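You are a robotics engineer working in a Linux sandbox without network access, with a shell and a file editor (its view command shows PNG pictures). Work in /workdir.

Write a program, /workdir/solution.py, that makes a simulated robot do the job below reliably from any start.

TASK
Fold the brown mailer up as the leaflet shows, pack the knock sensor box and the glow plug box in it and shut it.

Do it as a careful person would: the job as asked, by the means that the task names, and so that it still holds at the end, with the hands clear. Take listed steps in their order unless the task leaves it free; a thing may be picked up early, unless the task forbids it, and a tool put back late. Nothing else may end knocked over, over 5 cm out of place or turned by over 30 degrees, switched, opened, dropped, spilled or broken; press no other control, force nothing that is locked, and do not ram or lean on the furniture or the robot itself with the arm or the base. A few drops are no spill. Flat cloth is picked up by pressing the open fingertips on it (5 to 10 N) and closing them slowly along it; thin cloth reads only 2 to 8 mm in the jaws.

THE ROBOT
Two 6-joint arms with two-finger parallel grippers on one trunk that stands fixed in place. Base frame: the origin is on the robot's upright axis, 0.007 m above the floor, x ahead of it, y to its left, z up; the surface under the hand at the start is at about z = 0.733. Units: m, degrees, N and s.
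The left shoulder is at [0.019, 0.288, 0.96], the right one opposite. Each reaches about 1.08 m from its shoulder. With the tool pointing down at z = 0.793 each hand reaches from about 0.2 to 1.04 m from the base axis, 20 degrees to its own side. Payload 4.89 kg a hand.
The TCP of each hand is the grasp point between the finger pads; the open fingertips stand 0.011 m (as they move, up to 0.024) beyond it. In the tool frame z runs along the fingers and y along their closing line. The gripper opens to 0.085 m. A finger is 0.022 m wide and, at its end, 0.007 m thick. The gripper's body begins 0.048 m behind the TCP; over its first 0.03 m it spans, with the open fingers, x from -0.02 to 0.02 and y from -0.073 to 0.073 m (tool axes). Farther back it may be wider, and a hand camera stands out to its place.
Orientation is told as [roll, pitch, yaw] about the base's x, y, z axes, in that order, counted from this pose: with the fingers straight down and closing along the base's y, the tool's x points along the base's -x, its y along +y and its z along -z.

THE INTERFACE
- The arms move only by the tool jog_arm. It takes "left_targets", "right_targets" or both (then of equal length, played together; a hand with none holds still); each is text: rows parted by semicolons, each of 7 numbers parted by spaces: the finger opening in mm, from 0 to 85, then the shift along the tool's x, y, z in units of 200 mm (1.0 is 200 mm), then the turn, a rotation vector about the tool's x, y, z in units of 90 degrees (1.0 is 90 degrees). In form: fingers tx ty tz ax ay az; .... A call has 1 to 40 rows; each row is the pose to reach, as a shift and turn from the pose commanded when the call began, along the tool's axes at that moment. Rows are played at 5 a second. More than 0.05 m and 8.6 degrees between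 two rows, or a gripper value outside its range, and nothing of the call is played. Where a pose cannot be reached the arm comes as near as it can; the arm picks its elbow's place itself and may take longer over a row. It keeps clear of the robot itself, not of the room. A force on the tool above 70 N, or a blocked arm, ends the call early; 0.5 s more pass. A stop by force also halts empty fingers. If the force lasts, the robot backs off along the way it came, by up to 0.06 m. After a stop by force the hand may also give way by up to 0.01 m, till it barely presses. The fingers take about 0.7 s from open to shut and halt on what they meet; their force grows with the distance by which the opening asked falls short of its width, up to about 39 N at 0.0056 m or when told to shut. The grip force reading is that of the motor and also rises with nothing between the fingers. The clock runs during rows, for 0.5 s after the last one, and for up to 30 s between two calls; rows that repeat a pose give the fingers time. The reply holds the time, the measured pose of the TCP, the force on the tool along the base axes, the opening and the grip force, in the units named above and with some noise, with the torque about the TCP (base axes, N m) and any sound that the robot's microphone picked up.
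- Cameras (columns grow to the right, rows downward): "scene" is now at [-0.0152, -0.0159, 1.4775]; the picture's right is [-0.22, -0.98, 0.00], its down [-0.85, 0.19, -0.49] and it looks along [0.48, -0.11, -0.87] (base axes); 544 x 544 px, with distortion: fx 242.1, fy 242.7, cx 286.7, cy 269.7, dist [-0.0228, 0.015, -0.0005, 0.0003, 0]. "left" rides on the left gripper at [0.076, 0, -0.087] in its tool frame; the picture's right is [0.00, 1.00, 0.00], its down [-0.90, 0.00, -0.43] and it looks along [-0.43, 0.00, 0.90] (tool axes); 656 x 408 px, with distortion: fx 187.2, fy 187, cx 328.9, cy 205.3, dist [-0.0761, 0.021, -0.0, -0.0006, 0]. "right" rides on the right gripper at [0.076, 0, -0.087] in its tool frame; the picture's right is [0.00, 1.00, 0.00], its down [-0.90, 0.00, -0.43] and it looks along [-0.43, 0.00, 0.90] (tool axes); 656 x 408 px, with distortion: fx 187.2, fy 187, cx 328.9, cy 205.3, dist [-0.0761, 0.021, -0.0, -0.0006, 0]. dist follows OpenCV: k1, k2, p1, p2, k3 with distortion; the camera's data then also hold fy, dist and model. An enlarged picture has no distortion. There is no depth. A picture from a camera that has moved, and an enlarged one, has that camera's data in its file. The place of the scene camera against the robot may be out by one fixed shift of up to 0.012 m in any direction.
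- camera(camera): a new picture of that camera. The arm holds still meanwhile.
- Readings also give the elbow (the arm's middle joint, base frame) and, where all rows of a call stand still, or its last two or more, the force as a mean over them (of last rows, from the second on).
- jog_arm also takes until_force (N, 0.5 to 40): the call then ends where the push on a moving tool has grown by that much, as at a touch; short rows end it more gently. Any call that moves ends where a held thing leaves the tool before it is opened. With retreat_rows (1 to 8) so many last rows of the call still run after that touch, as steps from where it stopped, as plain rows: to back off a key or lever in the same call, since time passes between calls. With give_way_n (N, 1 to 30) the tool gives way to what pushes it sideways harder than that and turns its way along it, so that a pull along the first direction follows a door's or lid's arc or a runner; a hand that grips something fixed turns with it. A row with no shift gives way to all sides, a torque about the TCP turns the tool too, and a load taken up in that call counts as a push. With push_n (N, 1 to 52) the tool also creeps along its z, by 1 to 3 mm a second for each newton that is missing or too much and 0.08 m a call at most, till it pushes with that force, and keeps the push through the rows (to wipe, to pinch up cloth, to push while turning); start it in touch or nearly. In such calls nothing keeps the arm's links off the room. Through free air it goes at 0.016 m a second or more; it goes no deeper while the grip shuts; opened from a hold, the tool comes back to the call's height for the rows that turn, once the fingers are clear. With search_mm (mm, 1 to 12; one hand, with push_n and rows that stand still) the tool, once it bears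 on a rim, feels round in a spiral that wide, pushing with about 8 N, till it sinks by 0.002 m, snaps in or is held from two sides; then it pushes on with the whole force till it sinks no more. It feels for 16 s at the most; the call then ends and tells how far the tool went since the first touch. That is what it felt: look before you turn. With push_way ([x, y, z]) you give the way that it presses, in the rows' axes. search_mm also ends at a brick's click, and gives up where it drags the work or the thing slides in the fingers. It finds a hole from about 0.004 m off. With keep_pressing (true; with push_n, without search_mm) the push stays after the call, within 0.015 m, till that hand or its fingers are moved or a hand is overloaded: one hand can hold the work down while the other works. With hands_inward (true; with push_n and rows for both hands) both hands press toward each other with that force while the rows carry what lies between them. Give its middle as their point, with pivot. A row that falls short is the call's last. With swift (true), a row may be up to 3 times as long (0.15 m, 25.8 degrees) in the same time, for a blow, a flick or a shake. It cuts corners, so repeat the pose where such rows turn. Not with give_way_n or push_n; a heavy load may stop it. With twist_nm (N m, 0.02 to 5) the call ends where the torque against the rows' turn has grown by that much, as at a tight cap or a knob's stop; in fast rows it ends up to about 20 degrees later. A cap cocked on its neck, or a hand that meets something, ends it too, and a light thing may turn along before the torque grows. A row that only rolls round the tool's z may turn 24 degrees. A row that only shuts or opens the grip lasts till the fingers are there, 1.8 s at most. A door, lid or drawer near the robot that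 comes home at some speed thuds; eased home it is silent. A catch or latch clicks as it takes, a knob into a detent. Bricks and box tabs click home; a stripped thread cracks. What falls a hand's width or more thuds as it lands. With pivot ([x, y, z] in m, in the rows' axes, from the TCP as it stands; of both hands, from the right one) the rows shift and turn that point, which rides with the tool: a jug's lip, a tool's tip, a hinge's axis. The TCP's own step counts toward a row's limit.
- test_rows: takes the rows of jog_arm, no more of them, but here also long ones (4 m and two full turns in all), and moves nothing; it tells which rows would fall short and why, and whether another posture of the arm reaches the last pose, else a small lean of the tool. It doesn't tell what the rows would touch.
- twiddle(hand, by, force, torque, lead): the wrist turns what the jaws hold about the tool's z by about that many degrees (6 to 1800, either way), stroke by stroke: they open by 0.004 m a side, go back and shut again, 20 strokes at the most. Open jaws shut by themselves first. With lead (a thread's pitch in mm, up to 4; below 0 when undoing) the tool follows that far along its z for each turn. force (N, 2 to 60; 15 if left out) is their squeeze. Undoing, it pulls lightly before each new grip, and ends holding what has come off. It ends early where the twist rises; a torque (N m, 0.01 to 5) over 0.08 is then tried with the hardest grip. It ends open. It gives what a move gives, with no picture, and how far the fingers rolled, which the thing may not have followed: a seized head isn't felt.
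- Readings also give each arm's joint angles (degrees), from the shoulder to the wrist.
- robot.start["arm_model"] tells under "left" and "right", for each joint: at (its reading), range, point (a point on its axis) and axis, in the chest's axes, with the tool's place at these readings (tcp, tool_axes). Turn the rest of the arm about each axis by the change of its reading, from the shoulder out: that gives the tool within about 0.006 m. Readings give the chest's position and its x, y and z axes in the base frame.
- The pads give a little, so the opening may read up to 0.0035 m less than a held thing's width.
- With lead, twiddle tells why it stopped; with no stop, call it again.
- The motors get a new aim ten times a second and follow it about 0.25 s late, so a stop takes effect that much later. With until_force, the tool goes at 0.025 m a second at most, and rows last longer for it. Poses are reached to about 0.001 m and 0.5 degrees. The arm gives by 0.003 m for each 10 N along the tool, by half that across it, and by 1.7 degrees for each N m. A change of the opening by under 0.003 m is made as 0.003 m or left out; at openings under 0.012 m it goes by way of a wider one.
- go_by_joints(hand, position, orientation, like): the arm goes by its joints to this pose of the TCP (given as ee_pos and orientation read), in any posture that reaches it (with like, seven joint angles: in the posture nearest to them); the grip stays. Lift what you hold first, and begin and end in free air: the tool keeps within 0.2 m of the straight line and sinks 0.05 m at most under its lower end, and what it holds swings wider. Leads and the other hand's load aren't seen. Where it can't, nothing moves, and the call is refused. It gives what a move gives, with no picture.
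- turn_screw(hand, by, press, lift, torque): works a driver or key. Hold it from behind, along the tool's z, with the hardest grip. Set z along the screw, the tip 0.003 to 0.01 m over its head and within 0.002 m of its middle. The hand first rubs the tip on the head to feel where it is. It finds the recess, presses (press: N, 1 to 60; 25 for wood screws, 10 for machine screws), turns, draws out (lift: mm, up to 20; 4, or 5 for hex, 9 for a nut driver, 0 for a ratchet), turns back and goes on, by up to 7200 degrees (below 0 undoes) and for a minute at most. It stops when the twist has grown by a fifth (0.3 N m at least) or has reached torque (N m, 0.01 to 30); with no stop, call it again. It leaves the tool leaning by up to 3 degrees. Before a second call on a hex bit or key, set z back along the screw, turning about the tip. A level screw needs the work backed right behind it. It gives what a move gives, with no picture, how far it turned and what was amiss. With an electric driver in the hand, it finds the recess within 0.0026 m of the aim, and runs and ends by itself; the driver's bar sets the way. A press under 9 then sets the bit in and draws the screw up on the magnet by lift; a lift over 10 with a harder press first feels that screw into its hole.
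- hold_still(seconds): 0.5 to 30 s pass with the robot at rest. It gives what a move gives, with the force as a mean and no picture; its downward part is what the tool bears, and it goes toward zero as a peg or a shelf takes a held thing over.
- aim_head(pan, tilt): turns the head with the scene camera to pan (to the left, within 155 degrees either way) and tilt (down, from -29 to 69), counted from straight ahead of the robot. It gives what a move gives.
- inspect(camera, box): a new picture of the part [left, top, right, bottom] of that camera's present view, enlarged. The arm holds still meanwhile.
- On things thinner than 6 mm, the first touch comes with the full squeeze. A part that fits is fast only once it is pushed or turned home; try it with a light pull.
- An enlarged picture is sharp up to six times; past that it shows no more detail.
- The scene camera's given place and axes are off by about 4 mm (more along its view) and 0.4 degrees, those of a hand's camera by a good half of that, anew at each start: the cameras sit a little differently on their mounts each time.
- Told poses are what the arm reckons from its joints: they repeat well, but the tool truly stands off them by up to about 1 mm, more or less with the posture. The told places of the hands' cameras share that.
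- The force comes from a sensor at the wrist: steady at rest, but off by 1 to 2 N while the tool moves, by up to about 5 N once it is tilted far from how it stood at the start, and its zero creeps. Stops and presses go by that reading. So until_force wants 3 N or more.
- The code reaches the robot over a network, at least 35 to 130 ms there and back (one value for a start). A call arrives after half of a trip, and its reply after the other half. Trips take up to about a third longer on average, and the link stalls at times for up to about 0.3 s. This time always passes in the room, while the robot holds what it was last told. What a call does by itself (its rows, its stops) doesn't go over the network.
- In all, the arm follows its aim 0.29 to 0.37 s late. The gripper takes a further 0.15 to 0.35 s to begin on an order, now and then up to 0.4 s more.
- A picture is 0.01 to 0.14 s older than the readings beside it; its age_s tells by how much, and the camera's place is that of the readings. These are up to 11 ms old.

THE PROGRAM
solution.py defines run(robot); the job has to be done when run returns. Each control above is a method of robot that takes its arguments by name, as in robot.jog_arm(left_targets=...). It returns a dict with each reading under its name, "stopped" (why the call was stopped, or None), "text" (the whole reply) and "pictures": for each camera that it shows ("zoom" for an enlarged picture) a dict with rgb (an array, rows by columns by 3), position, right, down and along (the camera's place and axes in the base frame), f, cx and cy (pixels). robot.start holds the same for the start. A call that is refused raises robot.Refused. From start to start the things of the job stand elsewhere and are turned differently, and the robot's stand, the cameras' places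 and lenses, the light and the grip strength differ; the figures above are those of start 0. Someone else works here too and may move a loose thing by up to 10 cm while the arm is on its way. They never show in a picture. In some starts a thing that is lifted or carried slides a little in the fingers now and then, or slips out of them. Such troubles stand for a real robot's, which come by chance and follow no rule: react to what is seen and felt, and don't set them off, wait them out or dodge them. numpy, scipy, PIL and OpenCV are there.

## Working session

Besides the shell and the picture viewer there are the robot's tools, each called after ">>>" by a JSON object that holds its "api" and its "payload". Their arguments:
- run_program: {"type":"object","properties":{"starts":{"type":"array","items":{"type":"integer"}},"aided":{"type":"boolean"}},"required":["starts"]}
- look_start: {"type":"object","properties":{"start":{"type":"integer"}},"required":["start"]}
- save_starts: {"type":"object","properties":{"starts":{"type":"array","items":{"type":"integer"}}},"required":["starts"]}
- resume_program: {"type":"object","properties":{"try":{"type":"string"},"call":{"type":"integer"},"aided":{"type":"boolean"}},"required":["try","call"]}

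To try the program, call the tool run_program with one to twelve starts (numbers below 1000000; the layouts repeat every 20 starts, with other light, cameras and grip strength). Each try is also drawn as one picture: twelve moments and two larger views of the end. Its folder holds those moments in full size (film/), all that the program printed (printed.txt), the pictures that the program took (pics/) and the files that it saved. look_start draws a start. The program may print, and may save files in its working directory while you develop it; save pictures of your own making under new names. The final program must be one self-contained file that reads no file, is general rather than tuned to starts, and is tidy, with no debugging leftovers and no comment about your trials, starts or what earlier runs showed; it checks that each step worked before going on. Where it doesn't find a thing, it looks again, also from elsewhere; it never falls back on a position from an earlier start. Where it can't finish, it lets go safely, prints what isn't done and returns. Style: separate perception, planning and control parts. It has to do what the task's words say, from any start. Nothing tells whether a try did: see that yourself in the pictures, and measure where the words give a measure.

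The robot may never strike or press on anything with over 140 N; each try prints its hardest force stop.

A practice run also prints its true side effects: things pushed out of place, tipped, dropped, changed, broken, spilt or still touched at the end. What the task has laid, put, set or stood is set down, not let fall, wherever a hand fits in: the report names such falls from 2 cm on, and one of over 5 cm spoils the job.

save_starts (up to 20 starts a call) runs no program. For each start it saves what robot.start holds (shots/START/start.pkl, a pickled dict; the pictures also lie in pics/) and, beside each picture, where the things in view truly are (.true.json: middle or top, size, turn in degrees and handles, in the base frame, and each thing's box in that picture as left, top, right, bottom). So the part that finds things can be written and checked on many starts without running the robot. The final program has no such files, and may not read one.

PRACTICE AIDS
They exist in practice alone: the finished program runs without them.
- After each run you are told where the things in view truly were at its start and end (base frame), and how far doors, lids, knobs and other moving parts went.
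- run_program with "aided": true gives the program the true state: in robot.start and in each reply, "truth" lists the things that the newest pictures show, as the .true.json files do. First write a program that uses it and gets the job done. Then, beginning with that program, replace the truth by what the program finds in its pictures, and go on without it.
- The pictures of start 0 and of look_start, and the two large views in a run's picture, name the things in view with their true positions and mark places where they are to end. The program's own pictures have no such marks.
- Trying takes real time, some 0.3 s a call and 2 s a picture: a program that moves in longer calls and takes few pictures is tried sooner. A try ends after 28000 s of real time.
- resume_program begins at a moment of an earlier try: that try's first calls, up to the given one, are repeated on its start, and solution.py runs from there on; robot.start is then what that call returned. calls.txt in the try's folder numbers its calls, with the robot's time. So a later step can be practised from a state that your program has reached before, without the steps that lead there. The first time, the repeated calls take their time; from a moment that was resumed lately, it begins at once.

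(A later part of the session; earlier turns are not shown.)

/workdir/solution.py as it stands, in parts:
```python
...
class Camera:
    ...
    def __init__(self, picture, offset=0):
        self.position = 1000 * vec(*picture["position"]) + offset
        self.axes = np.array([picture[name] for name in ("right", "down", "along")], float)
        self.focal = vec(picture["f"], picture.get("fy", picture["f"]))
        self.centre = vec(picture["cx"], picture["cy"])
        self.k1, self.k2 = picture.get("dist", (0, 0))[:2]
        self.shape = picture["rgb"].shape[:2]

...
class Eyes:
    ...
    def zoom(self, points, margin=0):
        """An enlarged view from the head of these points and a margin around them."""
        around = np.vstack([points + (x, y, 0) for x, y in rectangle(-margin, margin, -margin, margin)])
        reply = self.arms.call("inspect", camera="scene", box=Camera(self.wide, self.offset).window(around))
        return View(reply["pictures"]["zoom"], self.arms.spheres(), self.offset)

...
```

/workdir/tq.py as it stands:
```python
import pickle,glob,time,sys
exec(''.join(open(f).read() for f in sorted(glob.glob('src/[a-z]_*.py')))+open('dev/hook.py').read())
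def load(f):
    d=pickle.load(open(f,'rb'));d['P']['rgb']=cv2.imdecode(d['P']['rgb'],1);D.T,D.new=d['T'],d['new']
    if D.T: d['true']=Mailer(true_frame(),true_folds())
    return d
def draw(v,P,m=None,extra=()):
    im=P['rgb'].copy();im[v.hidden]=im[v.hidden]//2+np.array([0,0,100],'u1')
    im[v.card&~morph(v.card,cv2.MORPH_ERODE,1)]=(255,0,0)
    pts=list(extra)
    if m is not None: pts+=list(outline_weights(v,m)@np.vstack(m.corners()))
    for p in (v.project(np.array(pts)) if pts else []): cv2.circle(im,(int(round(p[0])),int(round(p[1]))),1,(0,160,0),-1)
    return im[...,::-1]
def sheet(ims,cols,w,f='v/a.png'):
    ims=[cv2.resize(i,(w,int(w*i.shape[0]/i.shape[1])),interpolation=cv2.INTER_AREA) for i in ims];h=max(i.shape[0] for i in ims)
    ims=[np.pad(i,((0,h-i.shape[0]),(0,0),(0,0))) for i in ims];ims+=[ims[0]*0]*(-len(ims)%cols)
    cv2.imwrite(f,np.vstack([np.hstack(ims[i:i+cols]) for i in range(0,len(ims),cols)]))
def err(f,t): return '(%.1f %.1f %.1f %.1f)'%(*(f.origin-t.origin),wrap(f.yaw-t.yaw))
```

>>> {"api": "run_program", "payload": {"starts": [103,110,111,112,113,114,115,116,117,118,119]}}

```text
start 103: the program ran to its end; ended at 757 s after 375 calls; force stops 0; side effects: none; picture: runs/060_start103/film.png
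truly, at the start (base frame, m): brown mailer middle [0.533, 0.097, 0.745], turned -52.0 degrees; knock sensor box middle [0.542, -0.254, 0.752], turned -136.0 degrees; brown mailer inside top [0.536, 0.1, 0.746], turned -52.0 degrees; glow plug box middle [0.482, 0.349, 0.754], turned 38.0 degrees; brown mailer left lid wing middle [0.609, 0.284, 0.745], turned to 0.0 degrees (shut 90.0, open 0.0); brown mailer tuck flap middle [0.736, 0.256, 0.745], turned to -0.0 degrees (shut 90.0, open 0.0); brown mailer lid middle [0.67, 0.205, 0.745], turned to -0.0 degrees (shut 90.0, open 0.0); brown mailer right front ear middle [0.532, -0.043, 0.745], turned to -0.0 degrees (shut 90.0, open 0.0); brown mailer left back ear middle [0.534, 0.237, 0.745], turned to 0.0 degrees (shut 90.0, open 0.0); brown mailer right inner wall middle [0.649, -0.052, 0.745], turned to 0.0 degrees (shut 90.0, open 0.0); leaflet middle [0.926, 0.21, 0.876], turned -79.0 degrees; brown mailer right wall top middle [0.628, -0.025, 0.745], turned to 0.0 degrees (shut 90.0, open 0.0); brown mailer back wall middle [0.602, 0.152, 0.745], turned to -0.0 degrees (shut 90.0, open 0.0); brown mailer right outer wall middle [0.607, 0.003, 0.745], turned to -0.0 degrees (shut 90.0, open 0.0); caliper pad middle [0.585, -0.376, 0.791], turned -87.0 degrees; brown mailer right lid wing middle [0.733, 0.126, 0.745], turned to 0.0 degrees (shut 90.0, open 0.0)
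truly, at the end (base frame, m): brown mailer middle [0.51, 0.1, 0.745], turned -91.0 degrees; knock sensor box middle [0.528, 0.1, 0.755], turned -92.0 degrees; brown mailer inside top [0.514, 0.1, 0.746], turned -91.0 degrees; glow plug box middle [0.487, 0.102, 0.757], turned -91.0 degrees; caliper pad middle [0.585, -0.376, 0.791], turned -87.0 degrees; brown mailer left wall top middle [0.511, 0.186, 0.808], turned to 89.4 degrees (shut 90.0, open 0.0); caliper pad middle [0.649, -0.373, 0.791], turned 93.0 degrees; brown mailer left front ear middle [0.479, 0.186, 0.775], turned to 89.5 degrees (shut 90.0, open 0.0); pad holder middle [0.617, -0.375, 0.755], turned -87.0 degrees; brown mailer left outer wall middle [0.511, 0.189, 0.777], turned to 89.6 degrees (shut 90.0, open 0.0); brown mailer left lid wing middle [0.511, 0.176, 0.782], turned to 93.3 degrees (shut 90.0, open 0.0); brown mailer left inner wall middle [0.511, 0.182, 0.777], turned to 90.0 degrees (shut 90.0, open 0.0); brown mailer left back ear middle [0.542, 0.185, 0.774], turned to 89.5 degrees (shut 90.0, open 0.0); brown mailer lid middle [0.51, 0.1, 0.806], turned to 91.0 degrees (shut 90.0, open 0.0); brown mailer front wall middle [0.453, 0.101, 0.776], turned to 89.2 degrees (shut 90.0, open 0.0); brown mailer tuck flap middle [0.456, 0.101, 0.776], turned to 88.6 degrees (shut 90.0, open 0.0)
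truly, parts that move: brown mailer left lid wing turns from 90 (shut) to 0 (open) degrees: 0 at the start, -1.7 to 158.9 on the way, 93.3 at the end; brown mailer tuck flap turns from 90 (shut) to 0 (open) degrees: -0 at the start, -0.1 to 107.2 on the way, 88.6 at the end; brown mailer lid turns from 90 (shut) to 0 (open) degrees: -0 at the start, -75.8 to 91 on the way, 91 at the end; brown mailer right front ear turns from 90 (shut) to 0 (open) degrees: -0 at the start, -78.9 to 147 on the way, 89.5 at the end; brown mailer left back ear turns from 90 (shut) to 0 (open) degrees: 0 at the start, -78.8 to 148.7 on the way, 89.5 at the end; brown mailer right inner wall turns from 90 (shut) to 0 (open) degrees: 0 at the start, 0 to 138.4 on the way, 90 at the end; brown mailer right wall top turns from 90 (shut) to 0 (open) degrees: 0 at the start, -3.4 to 90.8 on the way, 89.3 at the end; brown mailer back wall turns from 90 (shut) to 0 (open) degrees: -0 at the start, -0 to 124.4 on the way, 91.2 at the end
The mailer is folded, packed and shut.

start 110: the program ran to its end; ended at 774 s after 376 calls; force stops 0; side effects: none; picture: runs/060_start110/film.png
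truly, at the start (base frame, m): brown mailer middle [0.454, -0.127, 0.746], turned -89.0 degrees; knock sensor box middle [0.449, -0.407, 0.754], turned -10.0 degrees; brown mailer inside top [0.458, -0.127, 0.748], turned -89.0 degrees; glow plug box middle [0.662, 0.098, 0.755], turned -11.0 degrees; brown mailer right inner wall middle [0.457, -0.316, 0.746], turned to 0.0 degrees (shut 90.0, open 0.0); brown mailer right wall top middle [0.456, -0.281, 0.746], turned to 0.0 degrees (shut 90.0, open 0.0); brown mailer left back ear middle [0.539, -0.016, 0.746], turned to 0.0 degrees (shut 90.0, open 0.0); brown mailer left inner wall middle [0.452, 0.062, 0.746], turned to 0.0 degrees (shut 90.0, open 0.0); brown mailer left wall top middle [0.452, 0.028, 0.746], turned to 0.0 degrees (shut 90.0, open 0.0); brown mailer right outer wall middle [0.456, -0.247, 0.746], turned to -0.0 degrees (shut 90.0, open 0.0); brown mailer left lid wing middle [0.628, -0.024, 0.746], turned to 0.0 degrees (shut 90.0, open 0.0); brown mailer left outer wall middle [0.453, -0.007, 0.746], turned to -0.0 degrees (shut 90.0, open 0.0); brown mailer right back ear middle [0.542, -0.236, 0.746], turned to 0.0 degrees (shut 90.0, open 0.0); caliper pad middle [0.511, -0.628, 0.792], turned 84.0 degrees; caliper pad middle [0.447, -0.621, 0.792], turned -96.0 degrees; pad holder middle [0.479, -0.624, 0.757], turned -96.0 degrees
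truly, at the end (base frame, m): brown mailer middle [0.505, -0.139, 0.746], turned -89.0 degrees; knock sensor box middle [0.521, -0.142, 0.757], turned 93.0 degrees; brown mailer inside top [0.509, -0.139, 0.748], turned -89.0 degrees; glow plug box middle [0.481, -0.141, 0.758], turned -88.0 degrees; lift table pump lever middle [0.684, 0.51, 1.021], turned to -0.0 degrees (shut 0.0, open 28.0); brown mailer right wall top middle [0.507, -0.224, 0.809], turned to 91.6 degrees (shut 90.0, open 0.0); brown mailer right front ear middle [0.475, -0.225, 0.777], turned to 89.5 degrees (shut 90.0, open 0.0); brown mailer right outer wall middle [0.507, -0.228, 0.778], turned to 89.6 degrees (shut 90.0, open 0.0); brown mailer right lid wing middle [0.508, -0.215, 0.784], turned to 93.3 degrees (shut 90.0, open 0.0); brown mailer right inner wall middle [0.507, -0.22, 0.778], turned to 87.8 degrees (shut 90.0, open 0.0); brown mailer right back ear middle [0.538, -0.223, 0.776], turned to 89.5 degrees (shut 90.0, open 0.0); caliper pad middle [0.447, -0.621, 0.792], turned -96.0 degrees; brown mailer lid middle [0.505, -0.139, 0.808], turned to 90.8 degrees (shut 90.0, open 0.0); caliper pad middle [0.511, -0.628, 0.792], turned 84.0 degrees; pad holder middle [0.479, -0.624, 0.757], turned -96.0 degrees; brown mailer front wall middle [0.448, -0.14, 0.778], turned to 89.2 degrees (shut 90.0, open 0.0)
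truly, parts that move: brown mailer right inner wall turns from 90 (shut) to 0 (open) degrees: 0 at the start, 0 to 132.8 on the way, 87.8 at the end; brown mailer right wall top turns from 90 (shut) to 0 (open) degrees: 0 at the start, -3 to 92.9 on the way, 91.6 at the end; brown mailer left back ear turns from 90 (shut) to 0 (open) degrees: 0 at the start, -78.8 to 148.9 on the way, 89.5 at the end; brown mailer left inner wall turns from 90 (shut) to 0 (open) degrees: 0 at the start, 0 to 138 on the way, 89.8 at the end; brown mailer left wall top turns from 90 (shut) to 0 (open) degrees: 0 at the start, -2.9 to 91 on the way, 89.5 at the end; brown mailer right outer wall turns from 90 (shut) to 0 (open) degrees: -0 at the start, -0 to 90.4 on the way, 89.6 at the end; brown mailer left lid wing turns from 90 (shut) to 0 (open) degrees: 0 at the start, -0.6 to 161.5 on the way, 95.2 at the end; brown mailer left outer wall turns from 90 (shut) to 0 (open) degrees: -0 at the start, -0 to 90.4 on the way, 89.6 at the end
Trying to pack the glow plug box: the glow plug box is not between the fingers.
The mailer is folded, packed and shut.

start 111: the program ran to its end; ended at 791 s after 408 calls; force stops 1, the hardest at 70 N; side effects: none; picture: runs/060_start111/film.png
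truly, at the start (base frame, m): brown mailer middle [0.409, -0.062, 0.741], turned -123.0 degrees; knock sensor box middle [0.381, -0.402, 0.748], turned -179.0 degrees; brown mailer inside top [0.412, -0.064, 0.742], turned -123.0 degrees; glow plug box middle [0.637, 0.104, 0.75], turned 45.0 degrees; brown mailer left inner wall middle [0.512, 0.097, 0.741], turned to 0.0 degrees (shut 90.0, open 0.0); brown mailer left wall top middle [0.493, 0.068, 0.741], turned to 0.0 degrees (shut 90.0, open 0.0); brown mailer left outer wall middle [0.474, 0.039, 0.741], turned to -0.0 degrees (shut 90.0, open 0.0); brown mailer left back ear middle [0.541, -0.017, 0.741], turned to 0.0 degrees (shut 90.0, open 0.0); brown mailer right lid wing middle [0.501, -0.241, 0.741], turned to 0.0 degrees (shut 90.0, open 0.0); brown mailer left lid wing middle [0.61, -0.073, 0.741], turned to 0.0 degrees (shut 90.0, open 0.0); brown mailer left front ear middle [0.396, 0.078, 0.741], turned to -0.0 degrees (shut 90.0, open 0.0); brown mailer right back ear middle [0.422, -0.201, 0.741], turned to 0.0 degrees (shut 90.0, open 0.0); caliper pad middle [0.421, -0.56, 0.787], turned 84.0 degrees; leaflet middle [0.805, -0.05, 0.872], turned -92.0 degrees; brown mailer back wall middle [0.483, -0.11, 0.741], turned to -0.0 degrees (shut 90.0, open 0.0); caliper pad middle [0.357, -0.554, 0.787], turned -96.0 degrees
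truly, at the end (base frame, m): brown mailer middle [0.47, -0.042, 0.741], turned -91.0 degrees; knock sensor box middle [0.485, -0.044, 0.751], turned -92.0 degrees; brown mailer inside top [0.474, -0.042, 0.742], turned -91.0 degrees; glow plug box middle [0.445, -0.044, 0.753], turned 90.0 degrees; lift table pump lever middle [0.594, 0.578, 1.015], turned to -0.0 degrees (shut 0.0, open 28.0); caliper pad middle [0.421, -0.56, 0.787], turned 84.0 degrees; caliper pad middle [0.357, -0.554, 0.787], turned -96.0 degrees; pad holder middle [0.389, -0.557, 0.751], turned -96.0 degrees; brown mailer right wall top middle [0.469, -0.127, 0.804], turned to 90.4 degrees (shut 90.0, open 0.0); brown mailer right outer wall middle [0.469, -0.131, 0.772], turned to 89.6 degrees (shut 90.0, open 0.0); brown mailer right front ear middle [0.437, -0.127, 0.771], turned to 89.5 degrees (shut 90.0, open 0.0); brown mailer right lid wing middle [0.47, -0.118, 0.778], turned to 92.9 degrees (shut 90.0, open 0.0); brown mailer right inner wall middle [0.469, -0.123, 0.773], turned to 89.0 degrees (shut 90.0, open 0.0); brown mailer right back ear middle [0.5, -0.127, 0.77], turned to 89.5 degrees (shut 90.0, open 0.0); lift table release valve middle [0.717, 0.603, 0.834], turned to -0.0 degrees (shut 0.0, open 90.0); leaflet middle [0.749, -0.565, 0.872], turned -96.0 degrees
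truly, parts that move: brown mailer left inner wall turns from 90 (shut) to 0 (open) degrees: 0 at the start, 0 to 133.4 on the way, 89.9 at the end; brown mailer left wall top turns from 90 (shut) to 0 (open) degrees: 0 at the start, -3 to 90.7 on the way, 89.4 at the end; brown mailer left outer wall turns from 90 (shut) to 0 (open) degrees: -0 at the start, -0 to 90.4 on the way, 89.6 at the end; brown mailer left back ear turns from 90 (shut) to 0 (open) degrees: 0 at the start, -78.8 to 148 on the way, 89.5 at the end; brown mailer right lid wing turns from 90 (shut) to 0 (open) degrees: 0 at the start, -2.4 to 157.7 on the way, 92.9 at the end; brown mailer left lid wing turns from 90 (shut) to 0 (open) degrees: 0 at the start, -0.1 to 159.6 on the way, 93.9 at the end; brown mailer left front ear turns from 90 (shut) to 0 (open) degrees: -0 at the start, -78.9 to 150.6 on the way, 89.5 at the end; brown mailer right back ear turns from 90 (shut) to 0 (open) degrees: 0 at the start, -78.8 to 146.8 on the way, 89.5 at the end
Trying to roll the right inner wall over: stopped in row 3 (left hand): the force on the tool passed its limit at 70 N (the readings are from after the stop); the commanded pose is now the measured one.
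The mailer is folded, packed and shut.

start 112: the program ran to its end; ended at 795 s after 380 calls; force stops 0; side effects: none; picture: runs/060_start112/film.png
truly, at the start (base frame, m): brown mailer middle [0.511, -0.116, 0.734], turned -7.0 degrees; knock sensor box middle [0.575, -0.298, 0.741], turned 163.0 degrees; brown mailer inside top [0.511, -0.112, 0.735], turned -7.0 degrees; glow plug box middle [0.533, 0.229, 0.743], turned -14.0 degrees; leaflet middle [0.867, 0.081, 0.865], turned -83.0 degrees; brown mailer right lid wing middle [0.631, 0.046, 0.734], turned to 0.0 degrees (shut 90.0, open 0.0); brown mailer tuck flap middle [0.54, 0.139, 0.734], turned to -0.0 degrees (shut 90.0, open 0.0); caliper pad middle [0.581, -0.545, 0.78], turned 95.0 degrees; brown mailer lid middle [0.531, 0.057, 0.734], turned to -0.0 degrees (shut 90.0, open 0.0); caliper pad middle [0.517, -0.55, 0.78], turned -85.0 degrees; pad holder middle [0.549, -0.548, 0.744], turned -85.0 degrees; brown mailer right back ear middle [0.63, -0.043, 0.734], turned to 0.0 degrees (shut 90.0, open 0.0); leaflet middle [0.904, -0.488, 0.865], turned -85.0 degrees; brown mailer back wall middle [0.521, -0.029, 0.734], turned to -0.0 degrees (shut 90.0, open 0.0); brown mailer left lid wing middle [0.431, 0.069, 0.734], turned to 0.0 degrees (shut 90.0, open 0.0); brown mailer right front ear middle [0.61, -0.215, 0.734], turned to -0.0 degrees (shut 90.0, open 0.0)
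truly, at the end (base frame, m): brown mailer middle [0.495, -0.062, 0.734], turned -90.0 degrees; knock sensor box middle [0.511, -0.062, 0.744], turned -90.0 degrees; brown mailer inside top [0.499, -0.062, 0.735], turned -90.0 degrees; glow plug box middle [0.47, -0.063, 0.746], turned -90.0 degrees; lift table pump lever middle [0.539, 0.605, 1.009], turned to -0.0 degrees (shut 0.0, open 28.0); caliper pad middle [0.517, -0.55, 0.78], turned -85.0 degrees; caliper pad middle [0.581, -0.545, 0.78], turned 95.0 degrees; brown mailer right wall top middle [0.494, -0.147, 0.797], turned to 90.6 degrees (shut 90.0, open 0.0); pad holder middle [0.549, -0.548, 0.744], turned -85.0 degrees; brown mailer right front ear middle [0.463, -0.146, 0.764], turned to 89.5 degrees (shut 90.0, open 0.0); brown mailer right outer wall middle [0.494, -0.15, 0.766], turned to 89.6 degrees (shut 90.0, open 0.0); brown mailer right lid wing middle [0.495, -0.137, 0.771], turned to 93.1 degrees (shut 90.0, open 0.0); brown mailer right inner wall middle [0.494, -0.143, 0.766], turned to 88.7 degrees (shut 90.0, open 0.0); brown mailer right back ear middle [0.525, -0.147, 0.764], turned to 89.5 degrees (shut 90.0, open 0.0); lift table release valve middle [0.655, 0.653, 0.827], turned to -0.0 degrees (shut 0.0, open 90.0); brown mailer lid middle [0.495, -0.062, 0.795], turned to 91.2 degrees (shut 90.0, open 0.0)
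truly, parts that move: brown mailer right lid wing turns from 90 (shut) to 0 (open) degrees: 0 at the start, -0.6 to 157.9 on the way, 93.1 at the end; brown mailer tuck flap turns from 90 (shut) to 0 (open) degrees: -0 at the start, -0 to 106.2 on the way, 88.4 at the end; brown mailer lid turns from 90 (shut) to 0 (open) degrees: -0 at the start, -76 to 91.2 on the way, 91.2 at the end; brown mailer right back ear turns from 90 (shut) to 0 (open) degrees: 0 at the start, -78.8 to 148 on the way, 89.5 at the end; brown mailer back wall turns from 90 (shut) to 0 (open) degrees: -0 at the start, -0 to 121.9 on the way, 91.2 at the end; brown mailer left lid wing turns from 90 (shut) to 0 (open) degrees: 0 at the start, -0.3 to 155.5 on the way, 91.7 at the end; brown mailer right front ear turns from 90 (shut) to 0 (open) degrees: -0 at the start, -78.9 to 147.7 on the way, 89.5 at the end; brown mailer front wall turns from 90 (shut) to 0 (open) degrees: 0 at the start, 0 to 161.8 on the way, 89.2 at the end
The mailer is folded, packed and shut.

start 113: the program ran to its end; ended at 721 s after 343 calls; force stops 0; side effects: none; picture: runs/060_start113/film.png
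truly, at the start (base frame, m): brown mailer middle [0.474, -0.114, 0.742], turned -83.0 degrees; knock sensor box middle [0.65, -0.353, 0.75], turned 179.0 degrees; brown mailer inside top [0.478, -0.113, 0.744], turned -83.0 degrees; glow plug box middle [0.671, 0.133, 0.751], turned 126.0 degrees; brown mailer right inner wall middle [0.498, -0.301, 0.742], turned to 0.0 degrees (shut 90.0, open 0.0); brown mailer right wall top middle [0.493, -0.267, 0.742], turned to 0.0 degrees (shut 90.0, open 0.0); brown mailer right back ear middle [0.574, -0.212, 0.742], turned to 0.0 degrees (shut 90.0, open 0.0); brown mailer right outer wall middle [0.489, -0.233, 0.742], turned to -0.0 degrees (shut 90.0, open 0.0); brown mailer right lid wing middle [0.66, -0.192, 0.742], turned to 0.0 degrees (shut 90.0, open 0.0); brown mailer right front ear middle [0.402, -0.233, 0.742], turned to -0.0 degrees (shut 90.0, open 0.0); caliper pad middle [0.586, -0.606, 0.788], turned 89.0 degrees; caliper pad middle [0.522, -0.605, 0.788], turned -91.0 degrees; brown mailer back wall middle [0.562, -0.103, 0.742], turned to -0.0 degrees (shut 90.0, open 0.0); brown mailer left lid wing middle [0.636, 0.007, 0.742], turned to 0.0 degrees (shut 90.0, open 0.0); pad holder middle [0.554, -0.605, 0.753], turned -91.0 degrees; brown mailer lid middle [0.648, -0.092, 0.742], turned to -0.0 degrees (shut 90.0, open 0.0)
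truly, at the end (base frame, m): brown mailer middle [0.513, -0.12, 0.742], turned -90.0 degrees; knock sensor box middle [0.528, -0.122, 0.753], turned -90.0 degrees; brown mailer inside top [0.517, -0.12, 0.744], turned -90.0 degrees; glow plug box middle [0.49, -0.121, 0.754], turned 91.0 degrees; lift table pump lever middle [0.66, 0.543, 1.017], turned to -0.0 degrees (shut 0.0, open 28.0); brown mailer right wall top middle [0.513, -0.205, 0.805], turned to 90.2 degrees (shut 90.0, open 0.0); brown mailer right front ear middle [0.481, -0.205, 0.773], turned to 89.5 degrees (shut 90.0, open 0.0); brown mailer right outer wall middle [0.513, -0.209, 0.774], turned to 89.6 degrees (shut 90.0, open 0.0); brown mailer right lid wing middle [0.514, -0.196, 0.78], turned to 93.0 degrees (shut 90.0, open 0.0); brown mailer right inner wall middle [0.513, -0.202, 0.774], turned to 89.2 degrees (shut 90.0, open 0.0); caliper pad middle [0.522, -0.605, 0.788], turned -91.0 degrees; brown mailer right back ear middle [0.544, -0.205, 0.772], turned to 89.5 degrees (shut 90.0, open 0.0); caliper pad middle [0.586, -0.606, 0.788], turned 89.0 degrees; brown mailer lid middle [0.513, -0.12, 0.803], turned to 91.3 degrees (shut 90.0, open 0.0); pad holder middle [0.554, -0.605, 0.753], turned -91.0 degrees; brown mailer front wall middle [0.456, -0.12, 0.773], turned to 89.3 degrees (shut 90.0, open 0.0)
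truly, parts that move: brown mailer right inner wall turns from 90 (shut) to 0 (open) degrees: 0 at the start, 0 to 135.9 on the way, 89.2 at the end; brown mailer right wall top turns from 90 (shut) to 0 (open) degrees: 0 at the start, -3.1 to 91.5 on the way, 90.2 at the end; brown mailer right back ear turns from 90 (shut) to 0 (open) degrees: 0 at the start, -78.8 to 147.1 on the way, 89.5 at the end; brown mailer right outer wall turns from 90 (shut) to 0 (open) degrees: -0 at the start, -0 to 90.4 on the way, 89.6 at the end; brown mailer right lid wing turns from 90 (shut) to 0 (open) degrees: 0 at the start, -1.8 to 157.8 on the way, 93 at the end; brown mailer right front ear turns from 90 (shut) to 0 (open) degrees: -0 at the start, -78.9 to 147 on the way, 89.5 at the end; brown mailer back wall turns from 90 (shut) to 0 (open) degrees: -0 at the start, -0 to 123.9 on the way, 91 at the end; brown mailer left lid wing turns from 90 (shut) to 0 (open) degrees: 0 at the start, -1.3 to 161.2 on the way, 94.9 at the end
The mailer is folded, packed and shut.

start 114: the program ran to its end; ended at 853 s after 436 calls; force stops 0; side effects: none; picture: runs/060_start114/film.png
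truly, at the start (base frame, m): brown mailer middle [0.451, 0.044, 0.748], turned 172.0 degrees; knock sensor box middle [0.325, -0.334, 0.755], turned 132.0 degrees; brown mailer inside top [0.45, 0.04, 0.749], turned 172.0 degrees; glow plug box middle [0.386, 0.259, 0.757], turned -58.0 degrees; brown mailer left front ear middle [0.572, 0.115, 0.748], turned to -0.0 degrees (shut 90.0, open 0.0); brown mailer front wall middle [0.463, 0.131, 0.748], turned to 0.0 degrees (shut 90.0, open 0.0); brown mailer left lid wing middle [0.525, -0.143, 0.748], turned to 0.0 degrees (shut 90.0, open 0.0); brown mailer right front ear middle [0.354, 0.146, 0.748], turned to -0.0 degrees (shut 90.0, open 0.0); brown mailer left outer wall middle [0.57, 0.027, 0.748], turned to -0.0 degrees (shut 90.0, open 0.0); brown mailer left wall top middle [0.604, 0.023, 0.748], turned to 0.0 degrees (shut 90.0, open 0.0); brown mailer tuck flap middle [0.415, -0.21, 0.748], turned to -0.0 degrees (shut 90.0, open 0.0); lift table pump lever middle [0.579, 0.609, 1.022], turned to -0.0 degrees (shut 0.0, open 28.0); brown mailer left inner wall middle [0.638, 0.018, 0.748], turned to 0.0 degrees (shut 90.0, open 0.0); brown mailer left back ear middle [0.548, -0.057, 0.748], turned to 0.0 degrees (shut 90.0, open 0.0); brown mailer lid middle [0.426, -0.128, 0.748], turned to -0.0 degrees (shut 90.0, open 0.0); brown mailer right outer wall middle [0.332, 0.061, 0.748], turned to -0.0 degrees (shut 90.0, open 0.0)
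truly, at the end (base frame, m): brown mailer middle [0.477, -0.06, 0.748], turned -90.0 degrees; brown mailer inside top [0.481, -0.06, 0.749], turned -90.0 degrees; glow plug box middle [0.455, -0.059, 0.76], turned -89.0 degrees; lift table pump lever middle [0.579, 0.609, 1.022], turned to -0.0 degrees (shut 0.0, open 28.0); caliper pad middle [0.439, -0.534, 0.794], turned 86.0 degrees; caliper pad middle [0.375, -0.529, 0.794], turned -94.0 degrees; pad holder middle [0.407, -0.531, 0.758], turned -94.0 degrees; brown mailer right wall top middle [0.478, -0.145, 0.81], turned to 93.1 degrees (shut 90.0, open 0.0); brown mailer right outer wall middle [0.478, -0.148, 0.779], turned to 89.6 degrees (shut 90.0, open 0.0); brown mailer right front ear middle [0.446, -0.145, 0.778], turned to 89.5 degrees (shut 90.0, open 0.0); brown mailer right lid wing middle [0.478, -0.136, 0.785], turned to 91.5 degrees (shut 90.0, open 0.0); brown mailer right inner wall middle [0.478, -0.141, 0.779], turned to 86.3 degrees (shut 90.0, open 0.0); brown mailer right back ear middle [0.508, -0.145, 0.777], turned to 89.5 degrees (shut 90.0, open 0.0); lift table release valve middle [0.701, 0.638, 0.841], turned to -0.0 degrees (shut 0.0, open 90.0); leaflet middle [0.767, -0.528, 0.879], turned -94.0 degrees; brown mailer lid middle [0.478, -0.06, 0.808], turned to 91.2 degrees (shut 90.0, open 0.0)
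truly, parts that move: brown mailer left front ear turns from 90 (shut) to 0 (open) degrees: -0 at the start, -78.9 to 146.2 on the way, 89.5 at the end; brown mailer front wall turns from 90 (shut) to 0 (open) degrees: 0 at the start, 0 to 161.8 on the way, 89.2 at the end; brown mailer left lid wing turns from 90 (shut) to 0 (open) degrees: 0 at the start, 0 to 161.3 on the way, 95 at the end; brown mailer right front ear turns from 90 (shut) to 0 (open) degrees: -0 at the start, -78.9 to 148.5 on the way, 89.5 at the end; brown mailer left outer wall turns from 90 (shut) to 0 (open) degrees: -0 at the start, -0 to 90.4 on the way, 89.6 at the end; brown mailer left wall top turns from 90 (shut) to 0 (open) degrees: 0 at the start, -3.3 to 90.9 on the way, 89.7 at the end; brown mailer tuck flap turns from 90 (shut) to 0 (open) degrees: -0 at the start, -0.1 to 105.9 on the way, 88.3 at the end; lift table pump lever turns from 0 (shut) to 28 (open) degrees: -0 at the start, -0 to -0 on the way, -0 at the end
Trying to lay the blank square: the knock sensor box slipped out.
Trying to pack the knock sensor box: the knock sensor box is not between the fingers.
The mailer is folded, packed and shut.

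start 115: the program ran to its end; ended at 799 s after 414 calls; force stops 0; side effects: none; picture: runs/060_start115/film.png
truly, at the start (base frame, m): brown mailer middle [0.433, 0.093, 0.736], turned -95.0 degrees; knock sensor box middle [0.4, -0.235, 0.744], turned -47.0 degrees; brown mailer inside top [0.437, 0.093, 0.738], turned -95.0 degrees; glow plug box middle [0.413, 0.357, 0.745], turned 33.0 degrees; brown mailer right back ear middle [0.509, -0.024, 0.736], turned to 0.0 degrees (shut 90.0, open 0.0); brown mailer right lid wing middle [0.598, -0.022, 0.736], turned to 0.0 degrees (shut 90.0, open 0.0); brown mailer right inner wall middle [0.416, -0.095, 0.736], turned to 0.0 degrees (shut 90.0, open 0.0); brown mailer right wall top middle [0.419, -0.061, 0.736], turned to 0.0 degrees (shut 90.0, open 0.0); lift table pump lever middle [0.509, 0.711, 1.011], turned to -0.0 degrees (shut 0.0, open 28.0); brown mailer right outer wall middle [0.422, -0.026, 0.736], turned to -0.0 degrees (shut 90.0, open 0.0); brown mailer left inner wall middle [0.45, 0.282, 0.736], turned to 0.0 degrees (shut 90.0, open 0.0); brown mailer left wall top middle [0.447, 0.248, 0.736], turned to 0.0 degrees (shut 90.0, open 0.0); brown mailer lid middle [0.607, 0.078, 0.736], turned to -0.0 degrees (shut 90.0, open 0.0); brown mailer back wall middle [0.521, 0.085, 0.736], turned to -0.0 degrees (shut 90.0, open 0.0); brown mailer right front ear middle [0.337, -0.008, 0.736], turned to -0.0 degrees (shut 90.0, open 0.0); brown mailer left outer wall middle [0.444, 0.213, 0.736], turned to -0.0 degrees (shut 90.0, open 0.0)
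truly, at the end (base frame, m): brown mailer middle [0.487, 0.04, 0.736], turned -90.0 degrees; brown mailer inside top [0.491, 0.04, 0.738], turned -90.0 degrees; glow plug box middle [0.464, 0.041, 0.748], turned -90.0 degrees; caliper pad middle [0.407, -0.44, 0.782], turned -89.0 degrees; caliper pad middle [0.471, -0.439, 0.782], turned 91.0 degrees; lift table pump lever middle [0.509, 0.711, 1.011], turned to -0.0 degrees (shut 0.0, open 28.0); pad holder middle [0.439, -0.44, 0.747], turned -89.0 degrees; brown mailer left wall top middle [0.488, 0.125, 0.799], turned to 91.2 degrees (shut 90.0, open 0.0); brown mailer left front ear middle [0.456, 0.125, 0.767], turned to 89.5 degrees (shut 90.0, open 0.0); brown mailer left outer wall middle [0.488, 0.128, 0.768], turned to 89.6 degrees (shut 90.0, open 0.0); brown mailer left inner wall middle [0.488, 0.121, 0.768], turned to 88.2 degrees (shut 90.0, open 0.0); brown mailer left lid wing middle [0.489, 0.115, 0.774], turned to 94.3 degrees (shut 90.0, open 0.0); brown mailer left back ear middle [0.519, 0.125, 0.766], turned to 89.5 degrees (shut 90.0, open 0.0); leaflet middle [0.797, -0.405, 0.867], turned -89.0 degrees
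truly, parts that move: brown mailer right back ear turns from 90 (shut) to 0 (open) degrees: 0 at the start, -78.8 to 148.1 on the way, 89.5 at the end; brown mailer right lid wing turns from 90 (shut) to 0 (open) degrees: 0 at the start, -2.2 to 161.2 on the way, 94.9 at the end; brown mailer right inner wall turns from 90 (shut) to 0 (open) degrees: 0 at the start, 0 to 134.8 on the way, 89.4 at the end; brown mailer right wall top turns from 90 (shut) to 0 (open) degrees: 0 at the start, -3 to 91.4 on the way, 89.9 at the end; lift table pump lever turns from 0 (shut) to 28 (open) degrees: -0 at the start, -0 to -0 on the way, -0 at the end; brown mailer right outer wall turns from 90 (shut) to 0 (open) degrees: -0 at the start, -0 to 90.4 on the way, 89.6 at the end; brown mailer left inner wall turns from 90 (shut) to 0 (open) degrees: 0 at the start, 0 to 135 on the way, 88.2 at the end; brown mailer left wall top turns from 90 (shut) to 0 (open) degrees: 0 at the start, -3 to 92.5 on the way, 91.2 at the end
Trying to pack the knock sensor box: the knock sensor box slipped out.
The mailer is folded, packed and shut.

start 116: the program ran to its end; ended at 752 s after 342 calls; force stops 0; side effects: none; picture: runs/060_start116/film.png
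truly, at the start (base frame, m): brown mailer middle [0.551, 0.053, 0.751], turned -124.0 degrees; knock sensor box middle [0.495, -0.313, 0.758], turned 77.0 degrees; brown mailer inside top [0.555, 0.05, 0.752], turned -124.0 degrees; glow plug box middle [0.778, 0.305, 0.76], turned -28.0 degrees; brown mailer left inner wall middle [0.658, 0.209, 0.751], turned to 0.0 degrees (shut 90.0, open 0.0); brown mailer left wall top middle [0.639, 0.18, 0.751], turned to 0.0 degrees (shut 90.0, open 0.0); brown mailer left front ear middle [0.542, 0.192, 0.751], turned to -0.0 degrees (shut 90.0, open 0.0); brown mailer left outer wall middle [0.619, 0.152, 0.751], turned to -0.0 degrees (shut 90.0, open 0.0); lift table pump lever middle [0.721, 0.684, 1.026], turned to -0.0 degrees (shut 0.0, open 28.0); brown mailer right back ear middle [0.561, -0.087, 0.751], turned to 0.0 degrees (shut 90.0, open 0.0); brown mailer right inner wall middle [0.445, -0.104, 0.751], turned to 0.0 degrees (shut 90.0, open 0.0); brown mailer right lid wing middle [0.639, -0.129, 0.751], turned to 0.0 degrees (shut 90.0, open 0.0); brown mailer right wall top middle [0.464, -0.075, 0.751], turned to 0.0 degrees (shut 90.0, open 0.0); brown mailer right outer wall middle [0.484, -0.047, 0.751], turned to -0.0 degrees (shut 90.0, open 0.0); brown mailer left back ear middle [0.685, 0.095, 0.751], turned to 0.0 degrees (shut 90.0, open 0.0); brown mailer front wall middle [0.479, 0.102, 0.751], turned to 0.0 degrees (shut 90.0, open 0.0)
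truly, at the end (base frame, m): brown mailer middle [0.496, 0.026, 0.751], turned -91.0 degrees; brown mailer inside top [0.5, 0.026, 0.752], turned -91.0 degrees; glow plug box middle [0.474, 0.02, 0.763], turned -90.0 degrees; caliper pad middle [0.532, -0.456, 0.797], turned -94.0 degrees; caliper pad middle [0.596, -0.46, 0.797], turned 86.0 degrees; pad holder middle [0.564, -0.458, 0.761], turned -94.0 degrees; brown mailer left wall top middle [0.497, 0.111, 0.814], turned to 89.9 degrees (shut 90.0, open 0.0); lift table pump lever middle [0.721, 0.684, 1.026], turned to -0.0 degrees (shut 0.0, open 28.0); brown mailer left front ear middle [0.465, 0.112, 0.781], turned to 89.5 degrees (shut 90.0, open 0.0); brown mailer left outer wall middle [0.497, 0.115, 0.783], turned to 89.6 degrees (shut 90.0, open 0.0); brown mailer left inner wall middle [0.497, 0.108, 0.783], turned to 89.4 degrees (shut 90.0, open 0.0); brown mailer left lid wing middle [0.498, 0.102, 0.788], turned to 93.4 degrees (shut 90.0, open 0.0); brown mailer left back ear middle [0.528, 0.111, 0.781], turned to 89.5 degrees (shut 90.0, open 0.0); brown mailer right wall top middle [0.494, -0.059, 0.814], turned to 90.1 degrees (shut 90.0, open 0.0)
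truly, parts that move: brown mailer left inner wall turns from 90 (shut) to 0 (open) degrees: 0 at the start, 0 to 138 on the way, 89.4 at the end; brown mailer left wall top turns from 90 (shut) to 0 (open) degrees: 0 at the start, -3.4 to 91.2 on the way, 89.9 at the end; brown mailer left front ear turns from 90 (shut) to 0 (open) degrees: -0 at the start, -78.9 to 148.5 on the way, 89.5 at the end; brown mailer left outer wall turns from 90 (shut) to 0 (open) degrees: -0 at the start, -0 to 90.4 on the way, 89.6 at the end; lift table pump lever turns from 0 (shut) to 28 (open) degrees: -0 at the start, -0 to -0 on the way, -0 at the end; brown mailer right back ear turns from 90 (shut) to 0 (open) degrees: 0 at the start, -78.8 to 149.1 on the way, 89.5 at the end; brown mailer right inner wall turns from 90 (shut) to 0 (open) degrees: 0 at the start, 0 to 135.9 on the way, 89.2 at the end; brown mailer right lid wing turns from 90 (shut) to 0 (open) degrees: 0 at the start, -1.6 to 156.6 on the way, 92.1 at the end
The mailer is folded, packed and shut.

start 117: the program ran to its end; ended at 722 s after 353 calls; force stops 0; side effects: none; picture: runs/060_start117/film.png
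truly, at the start (base frame, m): brown mailer middle [0.439, -0.043, 0.737], turned -72.0 degrees; knock sensor box middle [0.44, -0.424, 0.744], turned 162.0 degrees; brown mailer inside top [0.443, -0.041, 0.738], turned -72.0 degrees; glow plug box middle [0.492, 0.248, 0.746], turned -175.0 degrees; leaflet middle [0.805, -0.569, 0.868], turned -97.0 degrees; brown mailer left lid wing middle [0.575, 0.107, 0.737], turned to 0.0 degrees (shut 90.0, open 0.0); brown mailer left back ear middle [0.488, 0.089, 0.737], turned to 0.0 degrees (shut 90.0, open 0.0); brown mailer left wall top middle [0.392, 0.105, 0.737], turned to 0.0 degrees (shut 90.0, open 0.0); brown mailer left inner wall middle [0.381, 0.137, 0.737], turned to 0.0 degrees (shut 90.0, open 0.0); caliper pad middle [0.477, -0.559, 0.783], turned 83.0 degrees; brown mailer left outer wall middle [0.403, 0.072, 0.737], turned to -0.0 degrees (shut 90.0, open 0.0); brown mailer lid middle [0.605, 0.011, 0.737], turned to -0.0 degrees (shut 90.0, open 0.0); brown mailer back wall middle [0.523, -0.016, 0.737], turned to -0.0 degrees (shut 90.0, open 0.0); brown mailer tuck flap middle [0.684, 0.037, 0.737], turned to -0.0 degrees (shut 90.0, open 0.0); pad holder middle [0.445, -0.555, 0.747], turned -97.0 degrees; caliper pad middle [0.413, -0.551, 0.783], turned -97.0 degrees
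truly, at the end (base frame, m): brown mailer middle [0.5, -0.079, 0.737], turned -89.0 degrees; knock sensor box middle [0.516, -0.083, 0.747], turned -85.0 degrees; brown mailer inside top [0.504, -0.079, 0.738], turned -89.0 degrees; glow plug box middle [0.475, -0.079, 0.749], turned 91.0 degrees; lift table pump lever middle [0.668, 0.576, 1.012], turned to -0.0 degrees (shut 0.0, open 28.0); caliper pad middle [0.413, -0.551, 0.783], turned -97.0 degrees; caliper pad middle [0.477, -0.559, 0.783], turned 83.0 degrees; pad holder middle [0.445, -0.555, 0.747], turned -97.0 degrees; brown mailer right wall top middle [0.501, -0.164, 0.8], turned to 90.7 degrees (shut 90.0, open 0.0); brown mailer right front ear middle [0.469, -0.164, 0.768], turned to 89.5 degrees (shut 90.0, open 0.0); brown mailer right outer wall middle [0.501, -0.167, 0.769], turned to 89.6 degrees (shut 90.0, open 0.0); brown mailer right lid wing middle [0.502, -0.155, 0.775], turned to 91.2 degrees (shut 90.0, open 0.0); brown mailer right inner wall middle [0.501, -0.16, 0.769], turned to 88.7 degrees (shut 90.0, open 0.0); brown mailer right back ear middle [0.532, -0.163, 0.767], turned to 89.5 degrees (shut 90.0, open 0.0); brown mailer lid middle [0.5, -0.079, 0.798], turned to 90.8 degrees (shut 90.0, open 0.0); brown mailer front wall middle [0.443, -0.08, 0.768], turned to 89.2 degrees (shut 90.0, open 0.0)
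truly, parts that move: brown mailer left lid wing turns from 90 (shut) to 0 (open) degrees: 0 at the start, -0.6 to 161.1 on the way, 95.2 at the end; brown mailer left back ear turns from 90 (shut) to 0 (open) degrees: 0 at the start, -78.8 to 146.7 on the way, 89.5 at the end; brown mailer left wall top turns from 90 (shut) to 0 (open) degrees: 0 at the start, -3 to 91.2 on the way, 89.8 at the end; brown mailer left inner wall turns from 90 (shut) to 0 (open) degrees: 0 at the start, 0 to 136.5 on the way, 89.6 at the end; brown mailer left outer wall turns from 90 (shut) to 0 (open) degrees: -0 at the start, -0 to 90.4 on the way, 89.6 at the end; brown mailer lid turns from 90 (shut) to 0 (open) degrees: -0 at the start, -76.4 to 90.8 on the way, 90.8 at the end; brown mailer back wall turns from 90 (shut) to 0 (open) degrees: -0 at the start, -0 to 122.2 on the way, 91.2 at the end; brown mailer tuck flap turns from 90 (shut) to 0 (open) degrees: -0 at the start, -0.1 to 107.2 on the way, 88.8 at the end
The mailer is folded, packed and shut.

start 118: the program ran to its end; ended at 727 s after 364 calls; force stops 0; side effects: none; picture: runs/060_start118/film.png
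truly, at the start (base frame, m): brown mailer middle [0.431, 0.011, 0.746], turned -76.0 degrees; knock sensor box middle [0.681, -0.292, 0.754], turned -141.0 degrees; brown mailer inside top [0.435, 0.012, 0.748], turned -76.0 degrees; glow plug box middle [0.626, 0.28, 0.755], turned -102.0 degrees; brown mailer left lid wing middle [0.577, 0.15, 0.746], turned to 0.0 degrees (shut 90.0, open 0.0); leaflet middle [0.816, 0.147, 0.877], turned -81.0 degrees; brown mailer right inner wall middle [0.476, -0.173, 0.746], turned to 0.0 degrees (shut 90.0, open 0.0); brown mailer right wall top middle [0.468, -0.14, 0.746], turned to 0.0 degrees (shut 90.0, open 0.0); brown mailer left back ear middle [0.489, 0.138, 0.746], turned to 0.0 degrees (shut 90.0, open 0.0); brown mailer right outer wall middle [0.46, -0.106, 0.746], turned to -0.0 degrees (shut 90.0, open 0.0); brown mailer right back ear middle [0.541, -0.075, 0.746], turned to 0.0 degrees (shut 90.0, open 0.0); brown mailer tuck flap middle [0.681, 0.072, 0.746], turned to -0.0 degrees (shut 90.0, open 0.0); brown mailer lid middle [0.601, 0.052, 0.746], turned to -0.0 degrees (shut 90.0, open 0.0); brown mailer right front ear middle [0.373, -0.117, 0.746], turned to -0.0 degrees (shut 90.0, open 0.0); brown mailer right lid wing middle [0.625, -0.045, 0.746], turned to 0.0 degrees (shut 90.0, open 0.0); brown mailer left inner wall middle [0.386, 0.195, 0.746], turned to 0.0 degrees (shut 90.0, open 0.0)
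truly, at the end (base frame, m): brown mailer middle [0.466, 0.0, 0.746], turned -90.0 degrees; knock sensor box middle [0.482, 0.002, 0.757], turned -90.0 degrees; brown mailer inside top [0.47, 0.0, 0.748], turned -90.0 degrees; glow plug box middle [0.443, -0.003, 0.758], turned -90.0 degrees; lift table pump lever middle [0.487, 0.668, 1.021], turned to -0.0 degrees (shut 0.0, open 28.0); caliper pad middle [0.498, -0.488, 0.792], turned -84.0 degrees; caliper pad middle [0.562, -0.481, 0.792], turned 96.0 degrees; pad holder middle [0.53, -0.484, 0.757], turned -84.0 degrees; brown mailer right wall top middle [0.467, -0.086, 0.809], turned to 89.8 degrees (shut 90.0, open 0.0); brown mailer left wall top middle [0.466, 0.085, 0.809], turned to 90.5 degrees (shut 90.0, open 0.0); brown mailer right outer wall middle [0.467, -0.089, 0.778], turned to 89.6 degrees (shut 90.0, open 0.0); brown mailer left outer wall middle [0.466, 0.088, 0.778], turned to 89.6 degrees (shut 90.0, open 0.0); brown mailer right front ear middle [0.435, -0.086, 0.777], turned to 89.5 degrees (shut 90.0, open 0.0); lift table release valve middle [0.602, 0.719, 0.84], turned to -0.0 degrees (shut 0.0, open 90.0); brown mailer left front ear middle [0.434, 0.085, 0.777], turned to 89.5 degrees (shut 90.0, open 0.0); brown mailer right inner wall middle [0.467, -0.082, 0.778], turned to 89.6 degrees (shut 90.0, open 0.0)
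truly, parts that move: brown mailer left lid wing turns from 90 (shut) to 0 (open) degrees: 0 at the start, -0.4 to 160.3 on the way, 94.3 at the end; brown mailer right inner wall turns from 90 (shut) to 0 (open) degrees: 0 at the start, 0 to 136.6 on the way, 89.6 at the end; brown mailer right wall top turns from 90 (shut) to 0 (open) degrees: 0 at the start, -3.4 to 91.1 on the way, 89.8 at the end; brown mailer left back ear turns from 90 (shut) to 0 (open) degrees: 0 at the start, -78.8 to 149.5 on the way, 89.5 at the end; brown mailer right outer wall turns from 90 (shut) to 0 (open) degrees: -0 at the start, -0 to 90.5 on the way, 89.6 at the end; brown mailer right back ear turns from 90 (shut) to 0 (open) degrees: 0 at the start, -78.8 to 146.6 on the way, 89.5 at the end; brown mailer tuck flap turns from 90 (shut) to 0 (open) degrees: -0 at the start, -0.1 to 106.8 on the way, 88.4 at the end; brown mailer lid turns from 90 (shut) to 0 (open) degrees: -0 at the start, -75.9 to 91.2 on the way, 91.2 at the end
The mailer is folded, packed and shut.

start 119: the program ran to its end; ended at 752 s after 377 calls; force stops 0; side effects: none; picture: runs/060_start119/film.png
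truly, at the start (base frame, m): brown mailer middle [0.486, -0.04, 0.743], turned -61.0 degrees; knock sensor box middle [0.708, -0.259, 0.75], turned -178.0 degrees; brown mailer inside top [0.489, -0.038, 0.744], turned -61.0 degrees; glow plug box middle [0.597, 0.23, 0.752], turned 164.0 degrees; brown mailer left lid wing middle [0.589, 0.133, 0.743], turned to 0.0 degrees (shut 90.0, open 0.0); brown mailer left back ear middle [0.507, 0.098, 0.743], turned to 0.0 degrees (shut 90.0, open 0.0); brown mailer left wall top middle [0.409, 0.095, 0.743], turned to 0.0 degrees (shut 90.0, open 0.0); brown mailer left inner wall middle [0.393, 0.125, 0.743], turned to 0.0 degrees (shut 90.0, open 0.0); brown mailer left outer wall middle [0.427, 0.065, 0.743], turned to -0.0 degrees (shut 90.0, open 0.0); brown mailer lid middle [0.638, 0.046, 0.743], turned to -0.0 degrees (shut 90.0, open 0.0); brown mailer back wall middle [0.562, 0.003, 0.743], turned to -0.0 degrees (shut 90.0, open 0.0); brown mailer tuck flap middle [0.71, 0.086, 0.743], turned to -0.0 degrees (shut 90.0, open 0.0); brown mailer right inner wall middle [0.578, -0.205, 0.743], turned to 0.0 degrees (shut 90.0, open 0.0); brown mailer left front ear middle [0.356, 0.013, 0.743], turned to -0.0 degrees (shut 90.0, open 0.0); brown mailer right wall top middle [0.562, -0.175, 0.743], turned to 0.0 degrees (shut 90.0, open 0.0); brown mailer right front ear middle [0.464, -0.178, 0.743], turned to -0.0 degrees (shut 90.0, open 0.0)
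truly, at the end (base frame, m): brown mailer middle [0.493, -0.083, 0.743], turned -89.0 degrees; knock sensor box middle [0.511, -0.083, 0.753], turned -88.0 degrees; brown mailer inside top [0.497, -0.083, 0.744], turned -89.0 degrees; glow plug box middle [0.47, -0.088, 0.755], turned 92.0 degrees; lift table pump lever middle [0.552, 0.592, 1.018], turned to -0.0 degrees (shut 0.0, open 28.0); caliper pad middle [0.519, -0.563, 0.789], turned -86.0 degrees; brown mailer right wall top middle [0.495, -0.168, 0.806], turned to 90.3 degrees (shut 90.0, open 0.0); caliper pad middle [0.583, -0.559, 0.789], turned 94.0 degrees; pad holder middle [0.551, -0.561, 0.753], turned -86.0 degrees; brown mailer right front ear middle [0.463, -0.169, 0.773], turned to 89.5 degrees (shut 90.0, open 0.0); brown mailer right outer wall middle [0.495, -0.171, 0.775], turned to 89.6 degrees (shut 90.0, open 0.0); brown mailer right lid wing middle [0.495, -0.157, 0.781], turned to 95.2 degrees (shut 90.0, open 0.0); brown mailer right inner wall middle [0.495, -0.164, 0.775], turned to 89.0 degrees (shut 90.0, open 0.0); brown mailer right back ear middle [0.526, -0.167, 0.772], turned to 89.5 degrees (shut 90.0, open 0.0); lift table release valve middle [0.668, 0.638, 0.836], turned to -0.0 degrees (shut 0.0, open 90.0); brown mailer lid middle [0.493, -0.083, 0.804], turned to 90.9 degrees (shut 90.0, open 0.0)
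truly, parts that move: brown mailer left lid wing turns from 90 (shut) to 0 (open) degrees: 0 at the start, -0.2 to 159.4 on the way, 93.8 at the end; brown mailer left back ear turns from 90 (shut) to 0 (open) degrees: 0 at the start, -78.8 to 147.8 on the way, 89.5 at the end; brown mailer left wall top turns from 90 (shut) to 0 (open) degrees: 0 at the start, -3 to 91.3 on the way, 90 at the end; brown mailer left inner wall turns from 90 (shut) to 0 (open) degrees: 0 at the start, 0 to 137.1 on the way, 89.3 at the end; brown mailer left outer wall turns from 90 (shut) to 0 (open) degrees: -0 at the start, -0 to 90.4 on the way, 89.6 at the end; brown mailer lid turns from 90 (shut) to 0 (open) degrees: -0 at the start, -76.4 to 90.9 on the way, 90.9 at the end; brown mailer back wall turns from 90 (shut) to 0 (open) degrees: -0 at the start, -0 to 120.9 on the way, 91.1 at the end; brown mailer tuck flap turns from 90 (shut) to 0 (open) degrees: -0 at the start, -0 to 108.2 on the way, 88.7 at the end
The mailer is folded, packed and shut.
```

```bash
cd /workdir && cp solution.py dev/final060.py && cp -r src dev/src060; ls runs/060_start110/film; cat > ends.py <<'E'
from tq import *
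import json
ims=[]
for dd in sorted(glob.glob('runs/%s_*'%sys.argv[1])):
    H=[f for f in sorted(glob.glob(dd+'/pics/*zoom.json')) if json.load(open(f))['position'][2]<1.3]
    for f in H[-2:]:
        im=cv2.imread(f[:-4]+'png');h,w=im.shape[:2];im=im[h//5:,w//4:-w//4].copy();cv2.putText(im,dd[-3:],(5,30),0,1,(0,0,255),2);ims.append(im)
sheet(ims,8,200)
E
python3 ends.py 060
```

```text
00_0s.png
01_21s.png
02_59s.png
03_87s.png
04_137s.png
05_178s.png
06_252s.png
07_311s.png
08_434s.png
09_543s.png
10_709s.png
11_774s.png
```

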